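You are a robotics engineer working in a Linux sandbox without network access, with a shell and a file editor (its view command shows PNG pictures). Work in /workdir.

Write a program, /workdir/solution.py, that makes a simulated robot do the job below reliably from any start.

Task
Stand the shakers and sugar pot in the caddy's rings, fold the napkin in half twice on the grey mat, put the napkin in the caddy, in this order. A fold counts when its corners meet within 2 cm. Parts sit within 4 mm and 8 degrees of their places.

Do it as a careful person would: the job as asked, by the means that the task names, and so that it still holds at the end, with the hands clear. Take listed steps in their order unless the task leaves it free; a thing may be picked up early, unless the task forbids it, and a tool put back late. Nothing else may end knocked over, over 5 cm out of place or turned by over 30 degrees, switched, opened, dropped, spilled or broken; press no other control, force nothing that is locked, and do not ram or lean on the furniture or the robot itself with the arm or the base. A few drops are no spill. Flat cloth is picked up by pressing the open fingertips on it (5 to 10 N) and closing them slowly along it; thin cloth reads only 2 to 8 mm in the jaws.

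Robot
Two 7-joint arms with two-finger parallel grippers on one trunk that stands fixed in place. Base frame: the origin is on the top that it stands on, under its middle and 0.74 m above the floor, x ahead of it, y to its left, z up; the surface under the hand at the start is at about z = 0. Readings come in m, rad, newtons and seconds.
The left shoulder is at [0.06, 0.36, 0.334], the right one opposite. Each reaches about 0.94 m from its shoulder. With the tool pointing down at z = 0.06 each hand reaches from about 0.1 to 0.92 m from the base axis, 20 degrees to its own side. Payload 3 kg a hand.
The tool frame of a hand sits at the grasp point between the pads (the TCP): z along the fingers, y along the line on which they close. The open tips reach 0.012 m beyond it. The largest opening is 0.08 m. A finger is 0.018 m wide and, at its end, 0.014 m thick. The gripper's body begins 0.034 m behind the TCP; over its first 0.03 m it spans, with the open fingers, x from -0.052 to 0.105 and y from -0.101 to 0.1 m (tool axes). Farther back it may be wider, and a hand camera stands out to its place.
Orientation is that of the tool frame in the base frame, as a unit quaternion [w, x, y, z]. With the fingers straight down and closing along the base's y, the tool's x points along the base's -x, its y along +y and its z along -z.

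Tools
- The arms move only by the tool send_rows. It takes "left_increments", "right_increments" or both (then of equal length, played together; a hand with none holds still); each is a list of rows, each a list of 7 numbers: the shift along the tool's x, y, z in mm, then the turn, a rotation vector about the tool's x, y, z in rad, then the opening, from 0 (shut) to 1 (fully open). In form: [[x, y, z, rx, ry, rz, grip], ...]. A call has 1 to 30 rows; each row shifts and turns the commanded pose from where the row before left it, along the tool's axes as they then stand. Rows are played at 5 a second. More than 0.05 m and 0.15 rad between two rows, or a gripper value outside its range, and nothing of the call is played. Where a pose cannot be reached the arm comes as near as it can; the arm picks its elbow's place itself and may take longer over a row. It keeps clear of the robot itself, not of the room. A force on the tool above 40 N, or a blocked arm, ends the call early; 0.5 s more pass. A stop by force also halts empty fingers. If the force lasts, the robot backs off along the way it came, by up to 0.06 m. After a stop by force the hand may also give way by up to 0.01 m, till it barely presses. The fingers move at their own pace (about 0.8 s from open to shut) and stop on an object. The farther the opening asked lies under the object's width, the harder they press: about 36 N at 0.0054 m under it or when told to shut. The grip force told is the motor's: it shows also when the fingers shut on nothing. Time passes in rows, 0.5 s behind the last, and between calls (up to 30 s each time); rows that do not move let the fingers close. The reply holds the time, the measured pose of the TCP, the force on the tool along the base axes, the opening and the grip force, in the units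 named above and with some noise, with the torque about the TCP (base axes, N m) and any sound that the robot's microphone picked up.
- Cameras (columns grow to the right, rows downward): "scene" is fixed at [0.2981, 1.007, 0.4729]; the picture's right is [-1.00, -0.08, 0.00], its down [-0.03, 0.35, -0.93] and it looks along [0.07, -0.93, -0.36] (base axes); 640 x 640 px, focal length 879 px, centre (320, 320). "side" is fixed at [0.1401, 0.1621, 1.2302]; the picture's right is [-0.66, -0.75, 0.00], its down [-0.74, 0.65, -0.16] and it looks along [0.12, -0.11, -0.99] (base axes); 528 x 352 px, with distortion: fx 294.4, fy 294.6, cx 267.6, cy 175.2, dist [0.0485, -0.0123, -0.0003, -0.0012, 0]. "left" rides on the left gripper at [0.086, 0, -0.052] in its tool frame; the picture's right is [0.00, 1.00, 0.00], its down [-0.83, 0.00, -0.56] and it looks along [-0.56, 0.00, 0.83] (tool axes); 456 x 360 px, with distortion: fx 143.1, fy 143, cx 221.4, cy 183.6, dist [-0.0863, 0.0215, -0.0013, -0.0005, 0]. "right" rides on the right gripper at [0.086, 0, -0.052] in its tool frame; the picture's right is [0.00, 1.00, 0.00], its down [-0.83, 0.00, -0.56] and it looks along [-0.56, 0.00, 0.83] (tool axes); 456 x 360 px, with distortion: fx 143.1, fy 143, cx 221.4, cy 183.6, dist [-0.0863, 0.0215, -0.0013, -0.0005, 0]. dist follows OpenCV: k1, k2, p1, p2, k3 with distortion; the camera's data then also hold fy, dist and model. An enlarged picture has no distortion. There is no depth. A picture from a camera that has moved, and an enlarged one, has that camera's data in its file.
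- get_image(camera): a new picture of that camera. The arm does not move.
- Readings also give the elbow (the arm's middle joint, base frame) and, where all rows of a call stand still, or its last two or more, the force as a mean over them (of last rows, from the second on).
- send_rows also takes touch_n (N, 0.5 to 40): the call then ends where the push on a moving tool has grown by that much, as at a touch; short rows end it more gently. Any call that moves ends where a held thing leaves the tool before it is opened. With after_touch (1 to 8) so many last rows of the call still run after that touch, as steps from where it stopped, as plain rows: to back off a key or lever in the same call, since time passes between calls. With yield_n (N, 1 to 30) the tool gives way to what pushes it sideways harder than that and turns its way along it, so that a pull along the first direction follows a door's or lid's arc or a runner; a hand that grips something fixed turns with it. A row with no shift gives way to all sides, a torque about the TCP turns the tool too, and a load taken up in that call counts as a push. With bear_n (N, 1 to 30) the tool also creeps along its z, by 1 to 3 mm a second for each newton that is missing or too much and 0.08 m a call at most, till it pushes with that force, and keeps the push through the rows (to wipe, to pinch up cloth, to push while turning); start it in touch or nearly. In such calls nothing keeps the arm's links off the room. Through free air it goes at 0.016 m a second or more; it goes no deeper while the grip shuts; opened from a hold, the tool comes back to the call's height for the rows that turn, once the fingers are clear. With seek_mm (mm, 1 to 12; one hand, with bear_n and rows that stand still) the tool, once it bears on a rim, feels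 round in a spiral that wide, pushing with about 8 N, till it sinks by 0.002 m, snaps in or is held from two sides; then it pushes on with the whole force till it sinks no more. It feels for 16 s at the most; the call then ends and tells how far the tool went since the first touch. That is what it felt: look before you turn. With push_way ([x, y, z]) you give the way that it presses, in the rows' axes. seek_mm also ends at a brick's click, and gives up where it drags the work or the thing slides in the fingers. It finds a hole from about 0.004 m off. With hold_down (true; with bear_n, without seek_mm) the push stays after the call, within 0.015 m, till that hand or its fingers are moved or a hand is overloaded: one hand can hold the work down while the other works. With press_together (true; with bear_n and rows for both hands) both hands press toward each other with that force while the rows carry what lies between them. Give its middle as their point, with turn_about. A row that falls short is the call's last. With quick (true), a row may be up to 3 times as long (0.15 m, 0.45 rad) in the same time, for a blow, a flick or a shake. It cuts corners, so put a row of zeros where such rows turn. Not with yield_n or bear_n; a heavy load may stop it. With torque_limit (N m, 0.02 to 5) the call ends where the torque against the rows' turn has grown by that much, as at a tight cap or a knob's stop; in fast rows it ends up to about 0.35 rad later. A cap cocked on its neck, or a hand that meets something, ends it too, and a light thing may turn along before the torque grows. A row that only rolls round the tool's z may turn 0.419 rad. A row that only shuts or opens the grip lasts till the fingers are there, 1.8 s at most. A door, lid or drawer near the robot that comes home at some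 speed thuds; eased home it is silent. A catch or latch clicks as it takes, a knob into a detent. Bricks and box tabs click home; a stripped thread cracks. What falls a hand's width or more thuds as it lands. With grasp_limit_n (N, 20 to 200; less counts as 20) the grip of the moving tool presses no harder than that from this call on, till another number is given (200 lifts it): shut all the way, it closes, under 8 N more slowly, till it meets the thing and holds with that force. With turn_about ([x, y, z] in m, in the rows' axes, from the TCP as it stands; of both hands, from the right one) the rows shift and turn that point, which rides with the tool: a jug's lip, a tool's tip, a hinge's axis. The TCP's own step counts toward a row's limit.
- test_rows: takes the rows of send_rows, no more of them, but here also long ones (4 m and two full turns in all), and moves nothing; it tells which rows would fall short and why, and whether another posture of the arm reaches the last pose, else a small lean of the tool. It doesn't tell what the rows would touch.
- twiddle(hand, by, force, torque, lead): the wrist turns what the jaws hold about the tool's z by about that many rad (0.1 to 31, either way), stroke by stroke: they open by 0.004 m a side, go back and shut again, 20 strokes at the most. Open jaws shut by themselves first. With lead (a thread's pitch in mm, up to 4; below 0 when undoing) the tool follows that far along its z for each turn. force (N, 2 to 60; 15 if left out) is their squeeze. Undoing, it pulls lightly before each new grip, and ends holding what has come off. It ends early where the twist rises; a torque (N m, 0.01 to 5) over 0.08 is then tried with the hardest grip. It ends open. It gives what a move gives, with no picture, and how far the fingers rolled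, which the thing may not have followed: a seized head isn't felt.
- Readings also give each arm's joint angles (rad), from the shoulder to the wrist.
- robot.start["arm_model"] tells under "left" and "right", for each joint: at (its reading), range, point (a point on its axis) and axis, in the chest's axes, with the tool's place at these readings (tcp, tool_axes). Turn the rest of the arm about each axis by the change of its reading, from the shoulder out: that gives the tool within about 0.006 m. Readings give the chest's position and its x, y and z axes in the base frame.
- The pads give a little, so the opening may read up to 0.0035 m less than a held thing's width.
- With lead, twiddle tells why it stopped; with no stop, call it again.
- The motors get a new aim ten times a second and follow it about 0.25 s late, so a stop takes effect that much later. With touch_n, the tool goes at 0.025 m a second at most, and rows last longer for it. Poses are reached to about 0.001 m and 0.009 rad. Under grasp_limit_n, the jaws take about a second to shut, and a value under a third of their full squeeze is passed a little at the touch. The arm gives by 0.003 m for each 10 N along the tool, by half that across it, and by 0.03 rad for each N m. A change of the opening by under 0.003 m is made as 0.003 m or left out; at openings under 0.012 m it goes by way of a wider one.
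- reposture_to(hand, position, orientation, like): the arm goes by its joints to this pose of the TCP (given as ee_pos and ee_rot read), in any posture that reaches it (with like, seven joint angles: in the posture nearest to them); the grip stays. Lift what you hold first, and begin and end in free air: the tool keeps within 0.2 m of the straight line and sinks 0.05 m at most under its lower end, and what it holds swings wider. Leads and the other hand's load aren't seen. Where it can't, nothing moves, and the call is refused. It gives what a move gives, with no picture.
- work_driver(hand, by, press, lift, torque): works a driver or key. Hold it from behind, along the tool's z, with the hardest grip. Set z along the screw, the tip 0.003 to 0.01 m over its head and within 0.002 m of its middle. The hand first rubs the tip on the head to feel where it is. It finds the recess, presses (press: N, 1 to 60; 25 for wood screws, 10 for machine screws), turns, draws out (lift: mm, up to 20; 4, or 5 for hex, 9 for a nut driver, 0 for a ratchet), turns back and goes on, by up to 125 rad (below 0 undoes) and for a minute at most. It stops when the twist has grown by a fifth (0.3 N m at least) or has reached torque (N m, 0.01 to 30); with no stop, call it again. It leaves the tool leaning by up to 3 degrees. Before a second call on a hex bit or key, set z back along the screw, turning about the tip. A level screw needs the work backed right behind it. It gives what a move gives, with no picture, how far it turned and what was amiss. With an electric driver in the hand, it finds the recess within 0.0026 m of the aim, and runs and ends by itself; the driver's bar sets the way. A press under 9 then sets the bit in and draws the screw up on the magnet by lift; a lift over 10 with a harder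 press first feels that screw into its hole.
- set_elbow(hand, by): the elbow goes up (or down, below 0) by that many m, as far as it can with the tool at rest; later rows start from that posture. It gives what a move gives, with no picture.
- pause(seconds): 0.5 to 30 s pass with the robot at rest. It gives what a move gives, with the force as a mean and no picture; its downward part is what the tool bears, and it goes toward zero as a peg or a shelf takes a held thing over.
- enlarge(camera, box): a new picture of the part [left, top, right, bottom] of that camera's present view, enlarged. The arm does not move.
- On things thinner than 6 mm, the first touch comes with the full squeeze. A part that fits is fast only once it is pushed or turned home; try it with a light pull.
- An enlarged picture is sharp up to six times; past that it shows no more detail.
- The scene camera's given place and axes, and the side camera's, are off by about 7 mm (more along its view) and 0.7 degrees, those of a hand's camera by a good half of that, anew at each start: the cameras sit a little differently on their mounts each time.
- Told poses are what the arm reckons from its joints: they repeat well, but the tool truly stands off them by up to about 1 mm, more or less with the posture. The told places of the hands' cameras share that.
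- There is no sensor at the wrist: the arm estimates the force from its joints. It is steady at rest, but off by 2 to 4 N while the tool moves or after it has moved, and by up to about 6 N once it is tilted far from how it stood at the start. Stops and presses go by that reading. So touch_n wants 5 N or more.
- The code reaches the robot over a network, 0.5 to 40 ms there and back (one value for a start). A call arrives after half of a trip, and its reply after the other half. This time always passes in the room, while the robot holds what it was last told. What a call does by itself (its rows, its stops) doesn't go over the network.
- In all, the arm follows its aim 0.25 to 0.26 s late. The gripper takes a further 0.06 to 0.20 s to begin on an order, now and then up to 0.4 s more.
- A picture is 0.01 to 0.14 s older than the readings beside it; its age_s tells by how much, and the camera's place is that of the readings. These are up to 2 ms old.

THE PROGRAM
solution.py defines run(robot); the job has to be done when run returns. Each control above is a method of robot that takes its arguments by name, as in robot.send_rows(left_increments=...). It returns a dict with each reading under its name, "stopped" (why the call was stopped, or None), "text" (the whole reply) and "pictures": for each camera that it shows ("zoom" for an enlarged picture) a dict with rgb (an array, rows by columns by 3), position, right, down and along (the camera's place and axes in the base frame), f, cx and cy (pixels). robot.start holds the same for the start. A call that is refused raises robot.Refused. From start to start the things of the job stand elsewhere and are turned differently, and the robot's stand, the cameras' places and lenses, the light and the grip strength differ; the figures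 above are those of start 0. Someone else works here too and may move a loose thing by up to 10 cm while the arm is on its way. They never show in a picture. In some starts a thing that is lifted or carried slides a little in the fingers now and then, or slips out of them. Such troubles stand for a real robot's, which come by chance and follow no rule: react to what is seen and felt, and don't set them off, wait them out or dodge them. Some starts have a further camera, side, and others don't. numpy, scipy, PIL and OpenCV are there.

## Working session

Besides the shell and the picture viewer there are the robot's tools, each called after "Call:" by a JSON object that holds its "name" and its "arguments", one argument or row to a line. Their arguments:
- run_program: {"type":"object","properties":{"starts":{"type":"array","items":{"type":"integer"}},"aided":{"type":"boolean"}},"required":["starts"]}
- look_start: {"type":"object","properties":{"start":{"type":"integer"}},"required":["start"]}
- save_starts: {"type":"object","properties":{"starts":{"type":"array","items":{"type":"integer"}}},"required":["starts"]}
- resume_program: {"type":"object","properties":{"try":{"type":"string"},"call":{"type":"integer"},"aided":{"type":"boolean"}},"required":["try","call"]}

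Start 0 reads:
t: 0.0
left_ee_pos: [0.4402, 0.4865, 0.2882]
left_ee_rot: [0.0, 0.001, 1.0, 0.001]
left_ft_force: [0.0, 0.0, 0.0]
left_moment: [0.0, 0.0, 0.0]
left_grip_width: 0.08
left_gripper_force: 0.0
left_joint angles: [-0.333, -0.394, 0.012, 2.602, 0.005, 0.932, -0.328]
left_elbow: [0.0181, 0.3439, 0.658]
right_ee_pos: [0.556, 0.0652, 0.2877]
right_ee_rot: [0.0, -0.001, 1.0, 0.0]
right_ft_force: [0.0, 0.0, 0.0]
right_moment: [0.0, 0.0, 0.0]
right_grip_width: 0.08
right_gripper_force: 0.1
right_joint angles: [0.642, 0.356, 0.075, 1.703, -0.03, 1.082, 0.726]
right_elbow: [0.206, -0.243, 0.6022]
chest position: [0.0002, -0.0, 0.3339]
chest axes: [[1.0, 0.0004, 0.0], [-0.0004, 1.0, 0.0], [0.0, 0.0, 1.0]]
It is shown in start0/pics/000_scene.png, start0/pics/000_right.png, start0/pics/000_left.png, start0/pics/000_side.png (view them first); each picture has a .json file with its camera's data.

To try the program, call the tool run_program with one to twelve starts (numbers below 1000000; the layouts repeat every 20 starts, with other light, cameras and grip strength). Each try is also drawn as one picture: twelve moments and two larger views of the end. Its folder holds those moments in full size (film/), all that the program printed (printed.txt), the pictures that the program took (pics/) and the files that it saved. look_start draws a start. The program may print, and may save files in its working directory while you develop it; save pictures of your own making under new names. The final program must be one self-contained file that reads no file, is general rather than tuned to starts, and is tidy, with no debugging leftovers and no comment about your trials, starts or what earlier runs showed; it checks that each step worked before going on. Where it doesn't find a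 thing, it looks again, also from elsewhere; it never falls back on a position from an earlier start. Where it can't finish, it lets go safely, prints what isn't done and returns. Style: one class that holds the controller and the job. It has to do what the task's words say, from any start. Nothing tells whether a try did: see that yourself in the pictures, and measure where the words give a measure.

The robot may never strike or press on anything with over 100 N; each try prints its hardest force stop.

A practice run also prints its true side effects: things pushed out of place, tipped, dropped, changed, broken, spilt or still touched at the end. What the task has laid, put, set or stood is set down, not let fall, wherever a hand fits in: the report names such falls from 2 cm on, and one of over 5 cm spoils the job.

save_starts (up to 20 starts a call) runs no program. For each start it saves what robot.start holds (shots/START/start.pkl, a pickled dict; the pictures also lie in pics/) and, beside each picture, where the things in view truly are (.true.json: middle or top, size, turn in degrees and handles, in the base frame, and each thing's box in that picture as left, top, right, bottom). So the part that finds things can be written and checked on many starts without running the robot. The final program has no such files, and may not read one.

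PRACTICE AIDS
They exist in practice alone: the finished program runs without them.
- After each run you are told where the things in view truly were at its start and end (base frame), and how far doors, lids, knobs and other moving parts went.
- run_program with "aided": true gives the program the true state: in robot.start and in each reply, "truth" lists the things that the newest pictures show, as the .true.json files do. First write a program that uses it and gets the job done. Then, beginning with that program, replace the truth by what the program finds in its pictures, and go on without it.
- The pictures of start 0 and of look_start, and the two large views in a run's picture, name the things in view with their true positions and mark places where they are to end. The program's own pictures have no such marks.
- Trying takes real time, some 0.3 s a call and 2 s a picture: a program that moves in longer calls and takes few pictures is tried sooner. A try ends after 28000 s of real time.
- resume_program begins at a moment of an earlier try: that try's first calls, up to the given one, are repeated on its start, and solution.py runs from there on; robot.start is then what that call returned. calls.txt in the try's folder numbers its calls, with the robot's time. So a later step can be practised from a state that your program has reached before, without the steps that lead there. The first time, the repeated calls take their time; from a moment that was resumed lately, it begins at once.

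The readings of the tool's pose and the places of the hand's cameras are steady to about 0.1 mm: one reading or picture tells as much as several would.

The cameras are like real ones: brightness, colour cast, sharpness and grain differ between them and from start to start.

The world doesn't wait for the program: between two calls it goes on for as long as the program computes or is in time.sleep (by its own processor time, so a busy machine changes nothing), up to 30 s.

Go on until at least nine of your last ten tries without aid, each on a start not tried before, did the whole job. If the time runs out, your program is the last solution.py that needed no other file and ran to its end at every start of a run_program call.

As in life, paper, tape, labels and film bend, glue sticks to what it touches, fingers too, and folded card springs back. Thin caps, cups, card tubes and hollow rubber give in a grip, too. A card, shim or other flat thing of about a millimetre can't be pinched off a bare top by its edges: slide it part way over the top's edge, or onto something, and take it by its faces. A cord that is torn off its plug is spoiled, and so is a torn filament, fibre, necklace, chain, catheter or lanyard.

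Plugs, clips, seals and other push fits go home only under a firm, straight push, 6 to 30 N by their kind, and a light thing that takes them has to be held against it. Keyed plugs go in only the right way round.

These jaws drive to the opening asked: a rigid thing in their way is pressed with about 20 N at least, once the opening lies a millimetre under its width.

```bash
cd /workdir; ls -laR . | head -50; cat start0/pics/*.json; nproc; python3 -c "import cv2, numpy, scipy; print(cv2.__version__, numpy.__version__, scipy.__version__)"
```

```text
.:
total 16
drwxr-xr-x  4 agent agent 4096 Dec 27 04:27 .
drwxr-xr-x 22 root  root  4096 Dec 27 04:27 ..
drwxr-xr-x  2 agent agent 4096 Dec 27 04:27 pics
drwxr-xr-x  3 agent agent 4096 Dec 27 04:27 start0

./pics:
total 8
drwxr-xr-x 2 agent agent 4096 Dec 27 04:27 .
drwxr-xr-x 4 agent agent 4096 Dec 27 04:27 ..

./start0:
total 12
drwxr-xr-x 3 agent agent 4096 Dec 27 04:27 .
drwxr-xr-x 4 agent agent 4096 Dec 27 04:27 ..
drwxr-xr-x 2 agent agent 4096 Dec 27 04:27 pics

./start0/pics:
total 1196
drwxr-xr-x 2 agent agent   4096 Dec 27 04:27 .
drwxr-xr-x 3 agent agent   4096 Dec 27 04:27 ..
-rw-r--r-- 1 agent agent    276 Jan  1  1970 000_left.json
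-rw-r--r-- 1 agent agent 210808 Jan  1  1970 000_left.png
-rw-r--r-- 1 agent agent    276 Jan  1  1970 000_right.json
-rw-r--r-- 1 agent agent 203427 Jan  1  1970 000_right.png
-rw-r--r-- 1 agent agent    198 Jan  1  1970 000_scene.json
-rw-r--r-- 1 agent agent 505300 Jan  1  1970 000_scene.png
-rw-r--r-- 1 agent agent    279 Jan  1  1970 000_side.json
-rw-r--r-- 1 agent agent 273169 Jan  1  1970 000_side.png
{"position": [0.3539, 0.4871, 0.3409], "right": [0.0013, 1.0, 0.0002], "down": [0.8268, -0.0012, 0.5626], "along": [0.5626, -0.0006, -0.8268], "f": 143.1, "cx": 221.4, "cy": 183.6, "fy": 143.0, "dist": [-0.0863, 0.0215, -0.0013, -0.0005, 0], "model": "radial", "age_s": 0.037}{"position": [0.4699, 0.0654, 0.3397], "right": [-0.0024, 1.0, -0.0003], "down": [0.8268, 0.0022, 0.5626], "along": [0.5626, 0.0011, -0.8268], "f": 143.1, "cx": 221.4, "cy": 183.6, "fy": 143.0, "dist": [-0.0863, 0.0215, -0.0013, -0.0005, 0], "model": "radial", "age_s": 0.032}{"position": [0.2981, 1.007, 0.4729], "right": [-0.9971, -0.0756, 0.0], "down": [-0.0269, 0.3548, -0.9345], "along": [0.0707, -0.9319, -0.3558], "f": 879.2, "cx": 320.0, "cy": 320.0, "age_s": 0.082}{"position": [0.1401, 0.1621, 1.2302], "right": [-0.6622, -0.7493, 0.0], "down": [-0.7391, 0.6531, -0.1649], "along": [0.1235, -0.1092, -0.9863], "f": 294.4, "cx": 267.6, "cy": 175.2, "fy": 294.6, "dist": [0.0485, -0.0123, -0.0003, -0.0012, 0], "model": "radial", "age_s": 0.102}2
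4.12.0 2.3.5 1.16.1
```

View /workdir/start0/pics/000_scene.png

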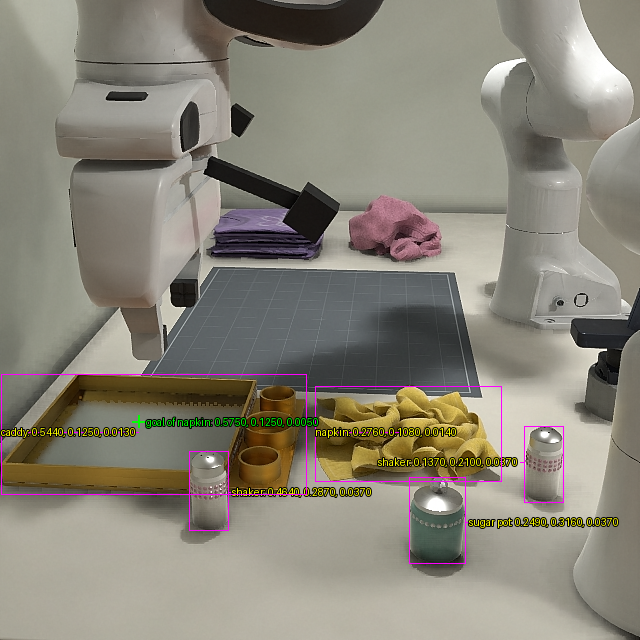

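View /workdir/start0/pics/000_right.png

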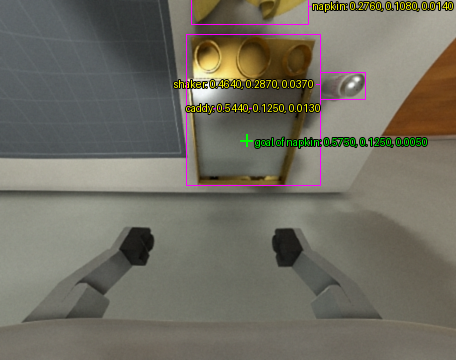

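View /workdir/start0/pics/000_left.png

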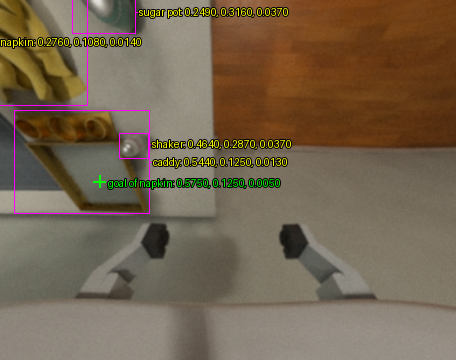

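View /workdir/start0/pics/000_side.png

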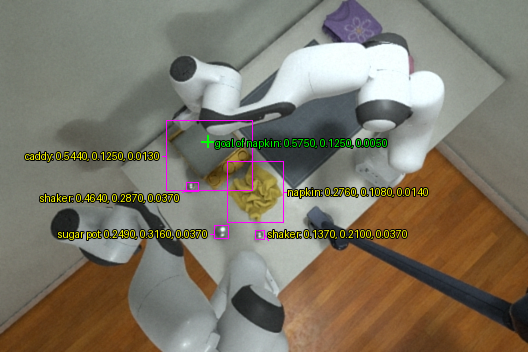

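Call:
{"name": "save_starts", "arguments": {
  "starts": [0,1,2,3,4,5,6,7,8,9,10,11,12,13,14,15,16,17,18,19]
}}

```text
shots/0: start.pkl, pics/000_scene.true.json, pics/000_right.true.json, pics/000_left.true.json, pics/000_side.true.json
shots/1: start.pkl, pics/000_scene.true.json, pics/000_right.true.json, pics/000_left.true.json, pics/000_side.true.json
shots/2: start.pkl, pics/000_scene.true.json, pics/000_right.true.json, pics/000_left.true.json, pics/000_side.true.json
shots/3: start.pkl, pics/000_scene.true.json, pics/000_right.true.json, pics/000_left.true.json, pics/000_side.true.json
shots/4: start.pkl, pics/000_scene.true.json, pics/000_right.true.json, pics/000_left.true.json, pics/000_side.true.json
shots/5: start.pkl, pics/000_scene.true.json, pics/000_right.true.json, pics/000_left.true.json, pics/000_side.true.json
shots/6: start.pkl, pics/000_scene.true.json, pics/000_right.true.json, pics/000_left.true.json, pics/000_side.true.json
shots/7: start.pkl, pics/000_scene.true.json, pics/000_right.true.json, pics/000_left.true.json, pics/000_side.true.json
shots/8: start.pkl, pics/000_scene.true.json, pics/000_right.true.json, pics/000_left.true.json, pics/000_side.true.json
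shots/9: start.pkl, pics/000_scene.true.json, pics/000_right.true.json, pics/000_left.true.json, pics/000_side.true.json
shots/10: start.pkl, pics/000_scene.true.json, pics/000_right.true.json, pics/000_left.true.json, pics/000_side.true.json
shots/11: start.pkl, pics/000_scene.true.json, pics/000_right.true.json, pics/000_left.true.json, pics/000_side.true.json
shots/12: start.pkl, pics/000_scene.true.json, pics/000_right.true.json, pics/000_left.true.json, pics/000_side.true.json
shots/13: start.pkl, pics/000_scene.true.json, pics/000_right.true.json, pics/000_left.true.json, pics/000_side.true.json
shots/14: start.pkl, pics/000_scene.true.json, pics/000_right.true.json, pics/000_left.true.json, pics/000_side.true.json
shots/15: start.pkl, pics/000_scene.true.json, pics/000_right.true.json, pics/000_left.true.json, pics/000_side.true.json
shots/16: start.pkl, pics/000_scene.true.json, pics/000_right.true.json, pics/000_left.true.json, pics/000_side.true.json
shots/17: start.pkl, pics/000_scene.true.json, pics/000_right.true.json, pics/000_left.true.json, pics/000_side.true.json
shots/18: start.pkl, pics/000_scene.true.json, pics/000_right.true.json, pics/000_left.true.json, pics/000_side.true.json
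shots/19: start.pkl, pics/000_scene.true.json, pics/000_right.true.json, pics/000_left.true.json, pics/000_side.true.json
```

```bash
cd /workdir; ls shots/0 shots/0/pics; cat shots/0/pics/000_scene.true.json; echo; cat shots/0/pics/000_side.true.json; echo; python3 -c "
import pickle
s=pickle.load(open('shots/0/start.pkl','rb'))
for k,v in s.items():
    if k=='pictures':
        for c,p in v.items(): print(c,{a:(b.shape if a=='rgb' else b) for a,b in p.items()})
    else: print(k,repr(v))
"
```

```text
shots/0:
pics
start.pkl

shots/0/pics:
000_left.json
000_left.png
000_left.true.json
000_right.json
000_right.png
000_right.true.json
000_scene.json
000_scene.png
000_scene.true.json
000_side.json
000_side.png
000_side.true.json
{"time_s": 0.0, "things": [{"name": "shaker", "centre": [0.137, 0.21, 0.037], "size": [0.034, 0.033, 0.073], "yaw": 102.0, "tilt": 0, "foot_top_z": [0.0, 0.073], "box": [524, 426, 563, 502]}, {"name": "shaker", "centre": [0.464, 0.287, 0.037], "size": [0.034, 0.033, 0.073], "yaw": 108.0, "tilt": 0, "foot_top_z": [0.0, 0.073], "box": [189, 451, 228, 530]}, {"name": "sugar pot", "centre": [0.249, 0.316, 0.037], "size": [0.048, 0.047, 0.073], "yaw": 91.0, "tilt": 0, "foot_top_z": [0.0, 0.073], "box": [409, 477, 465, 563]}, {"name": "napkin", "centre": [0.276, 0.108, 0.014], "corners": [[0.175, 0.177, 0.02], [0.19, 0.031, 0.001], [0.382, 0.031, 0.013], [0.353, 0.205, 0.001]], "top_z": 0.043, "own_corners": [[0.219, 0.187, 0.001], [0.19, 0.031, 0.001], [0.351, 0.022, 0.001], [0.353, 0.205, 0.001]], "lies_open": 0.3, "box": [315, 386, 501, 481]}, {"name": "grey mat", "top": [0.4, -0.285, 0.0], "size": [0.54, 0.45], "yaw": 90.0}, {"name": "caddy", "top": [0.575, 0.125, 0.005], "size": [0.224, 0.224], "yaw": 90.0}, {"name": "caddy", "centre": [0.544, 0.125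, 0.013], "size": [0.232, 0.294, 0.026], "yaw": 90.0, "tilt": 0, "foot_top_z": [0.0, 0.026], "box": [1, 374, 306, 494]}]}
{"time_s": 0.0, "things": [{"name": "shaker", "centre": [0.137, 0.21, 0.037], "size": [0.034, 0.033, 0.073], "yaw": 102.0, "tilt": 0, "foot_top_z": [0.0, 0.073], "box": [255, 230, 264, 239]}, {"name": "shaker", "centre": [0.464, 0.287, 0.037], "size": [0.034, 0.033, 0.073], "yaw": 108.0, "tilt": 0, "foot_top_z": [0.0, 0.073], "box": [186, 182, 198, 191]}, {"name": "sugar pot", "centre": [0.249, 0.316, 0.037], "size": [0.048, 0.047, 0.073], "yaw": 91.0, "tilt": 0, "foot_top_z": [0.0, 0.073], "box": [214, 225, 228, 238]}, {"name": "napkin", "centre": [0.276, 0.108, 0.014], "corners": [[0.175, 0.177, 0.02], [0.19, 0.031, 0.001], [0.382, 0.031, 0.013], [0.353, 0.205, 0.001]], "top_z": 0.043, "own_corners": [[0.219, 0.187, 0.001], [0.19, 0.031, 0.001], [0.351, 0.022, 0.001], [0.353, 0.205, 0.001]], "lies_open": 0.3, "box": [227, 161, 283, 222]}, {"name": "grey mat", "top": [0.4, -0.285, 0.0], "size": [0.54, 0.45], "yaw": 90.0}, {"name": "caddy", "top": [0.575, 0.125, 0.005], "size": [0.224, 0.224], "yaw": 90.0}, {"name": "caddy", "centre": [0.544, 0.125, 0.013], "size": [0.232, 0.294, 0.026], "yaw": 90.0, "tilt": 0, "foot_top_z": [0.0, 0.026], "box": [166, 120, 252, 190]}]}
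stopped None
text 't: 0.0\nleft_ee_pos: [0.4402, 0.4865, 0.2882]\nleft_ee_rot: [0.0, 0.001, 1.0, 0.001]\nleft_ft_force: [0.0, 0.0, 0.0]\nleft_moment: [0.0, 0.0, 0.0]\nleft_grip_width: 0.08\nleft_gripper_force: 0.0\nleft_joint angles: [-0.333, -0.394, 0.012, 2.602, 0.005, 0.932, -0.328]\nleft_elbow: [0.0181, 0.3439, 0.658]\nright_ee_pos: [0.556, 0.0652, 0.2877]\nright_ee_rot: [0.0, -0.001, 1.0, 0.0]\nright_ft_force: [0.0, 0.0, 0.0]\nright_moment: [0.0, 0.0, 0.0]\nright_grip_width: 0.08\nright_gripper_force: 0.1\nright_joint angles: [0.642, 0.356, 0.075, 1.703, -0.03, 1.082, 0.726]\nright_elbow: [0.206, -0.243, 0.6022]\nchest position: [0.0002, -0.0, 0.3339]\nchest axes: [[1.0, 0.0004, 0.0], [-0.0004, 1.0, 0.0], [0.0, 0.0, 1.0]]'
t 0.0
left_ee_pos [0.4402, 0.4865, 0.2882]
left_ee_rot [0.0, 0.001, 1.0, 0.001]
left_ft_force [0.0, 0.0, 0.0]
left_moment [0.0, 0.0, 0.0]
left_grip_width 0.08
left_gripper_force 0.0
left_joint angles [-0.333, -0.394, 0.012, 2.602, 0.005, 0.932, -0.328]
left_elbow [0.0181, 0.3439, 0.658]
right_ee_pos [0.556, 0.0652, 0.2877]
right_ee_rot [0.0, -0.001, 1.0, 0.0]
right_ft_force [0.0, 0.0, 0.0]
right_moment [0.0, 0.0, 0.0]
right_grip_width 0.08
right_gripper_force 0.1
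right_joint angles [0.642, 0.356, 0.075, 1.703, -0.03, 1.082, 0.726]
right_elbow [0.206, -0.243, 0.6022]
chest position [0.0002, -0.0, 0.3339]
chest axes [[1.0, 0.0004, 0.0], [-0.0004, 1.0, 0.0], [0.0, 0.0, 1.0]]
scene {'position': array([0.2981, 1.007 , 0.4729]), 'right': array([-0.9971, -0.0756,  0.    ]), 'down': array([-0.0269,  0.3548, -0.9345]), 'along': array([ 0.0707, -0.9319, -0.3558]), 'f': 879.2, 'cx': 320.0, 'cy': 320.0, 'age_s': 0.082, 'rgb': (640, 640, 3)}
right {'position': array([0.4699, 0.0654, 0.3397]), 'right': array([-2.4e-03,  1.0e+00, -3.0e-04]), 'down': array([0.8268, 0.0022, 0.5626]), 'along': array([ 0.5626,  0.0011, -0.8268]), 'f': 143.1, 'cx': 221.4, 'cy': 183.6, 'fy': 143.0, 'dist': array([-0.0863,  0.0215, -0.0013, -0.0005,  0.    ]), 'model': 'radial', 'age_s': 0.032, 'rgb': (360, 456, 3)}
left {'position': array([0.3539, 0.4871, 0.3409]), 'right': array([1.3e-03, 1.0e+00, 2.0e-04]), 'down': array([ 0.8268, -0.0012,  0.5626]), 'along': array([ 5.626e-01, -6.000e-04, -8.268e-01]), 'f': 143.1, 'cx': 221.4, 'cy': 183.6, 'fy': 143.0, 'dist': array([-0.0863,  0.0215, -0.0013, -0.0005,  0.    ]), 'model': 'radial', 'age_s': 0.037, 'rgb': (360, 456, 3)}
side {'position': array([0.1401, 0.1621, 1.2302]), 'right': array([-0.6622, -0.7493,  0.    ]), 'down': array([-0.7391,  0.6531, -0.1649]), 'along': array([ 0.1235, -0.1092, -0.9863]), 'f': 294.4, 'cx': 267.6, 'cy': 175.2, 'fy': 294.6, 'dist': array([ 0.0485, -0.0123, -0.0003, -0.0012,  0.    ]), 'model': 'radial', 'age_s': 0.102, 'rgb': (352, 528, 3)}
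arm_model {'left': {'at': [-0.33318, -0.39375, 0.01187, 2.60281, 0.00471, 0.93148, -0.32725], 'range': [[-2.86234, 2.86234], [-1.72788, 1.72788], [-2.86234, 2.86234], [0.10472, 3.03687], [-2.86234, 2.86234], [-0.57596, 3.12414], [-3.64774, 2.07694]], 'point': [[0.06, 0.36, 0.0], [0.06, 0.36, 0.0], [-0.0546, 0.3204, 0.2919], [0.0177, 0.3443, 0.3235], [0.3567, 0.4582, 0.161], [0.3567, 0.4582, 0.161], [0.4402, 0.4864, 0.0541]], 'axis': [[0.0, 0.0, -1.0], [-0.327, 0.945, 0.0], [0.3626, 0.1255, -0.9235], [-0.3165, 0.9486, 0.0046], [-0.761, -0.2568, 0.5958], [-0.3192, 0.9477, 0.0009], [-0.0008, -0.0012, 1.0]], 'slides': [False, False, False, False, False, False, False], 'tcp': [0.4402, 0.4866, -0.0459], 'tool_axes': [[-1.0, 0.0024, -0.0008], [0.0024, 1.0, 0.0012], [0.0008, 0.0012, -1.0]]}, 'right': {'at': [0.6428, 0.35535, 0.0747, 1.70431, -0.02932, 1.0821, 0.72553], 'range': [[-2.86234, 2.86234], [-1.72788, 1.72788], [-2.86234, 2.86234], [0.10472, 3.03687], [-2.86234, 2.86234], [-0.57596, 3.12414], [-3.64774, 2.07694]], 'point': [[0.06, -0.36, 0.0], [0.06, -0.36, 0.0], [0.148, -0.2941, 0.2963], [0.2061, -0.2429, 0.2677], [0.4901, 0.0063, 0.1605], [0.4901, 0.0063, 0.1605], [0.5559, 0.0648, 0.0536]], 'axis': [[0.0, 0.0, 1.0], [-0.5995, 0.8004, 0.0], [0.2785, 0.2086, 0.9375], [-0.6538, 0.7562, 0.026], [0.6602, 0.5869, -0.4687], [-0.6644, 0.7474, 0.0], [0.0007, 0.0006, -1.0]], 'slides': [False, False, False, False, False, False, False], 'tcp': [0.556, 0.0649, -0.0464], 'tool_axes': [[-1.0, -0.0011, -0.0007], [-0.0011, 1.0, 0.0006], [0.0007, 0.0006, -1.0]]}}
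```

```bash
cd /workdir; mkdir -p v; python3 -c "
import pickle,numpy as np,cv2
for cam,sz,cols in (('scene',(400,400),5),('side',(528,352),4)):
    ims=[]
    for i in range(20):
        s=pickle.load(open(f'shots/{i}/start.pkl','rb'))
        p=s['pictures'].get(cam)
        im=np.zeros((sz[1],sz[0],3),np.uint8) if p is None else cv2.resize(p['rgb'][:,:,::-1],sz,interpolation=cv2.INTER_AREA)
        cv2.putText(im,str(i),(5,25),0,0.9,(0,0,255),2)
        ims.append(im)
    cv2.imwrite(f'v/all_{cam}.png',np.vstack([np.hstack(ims[r*cols:(r+1)*cols]) for r in range(20//cols)]))
"
```

```text
(no output)
```

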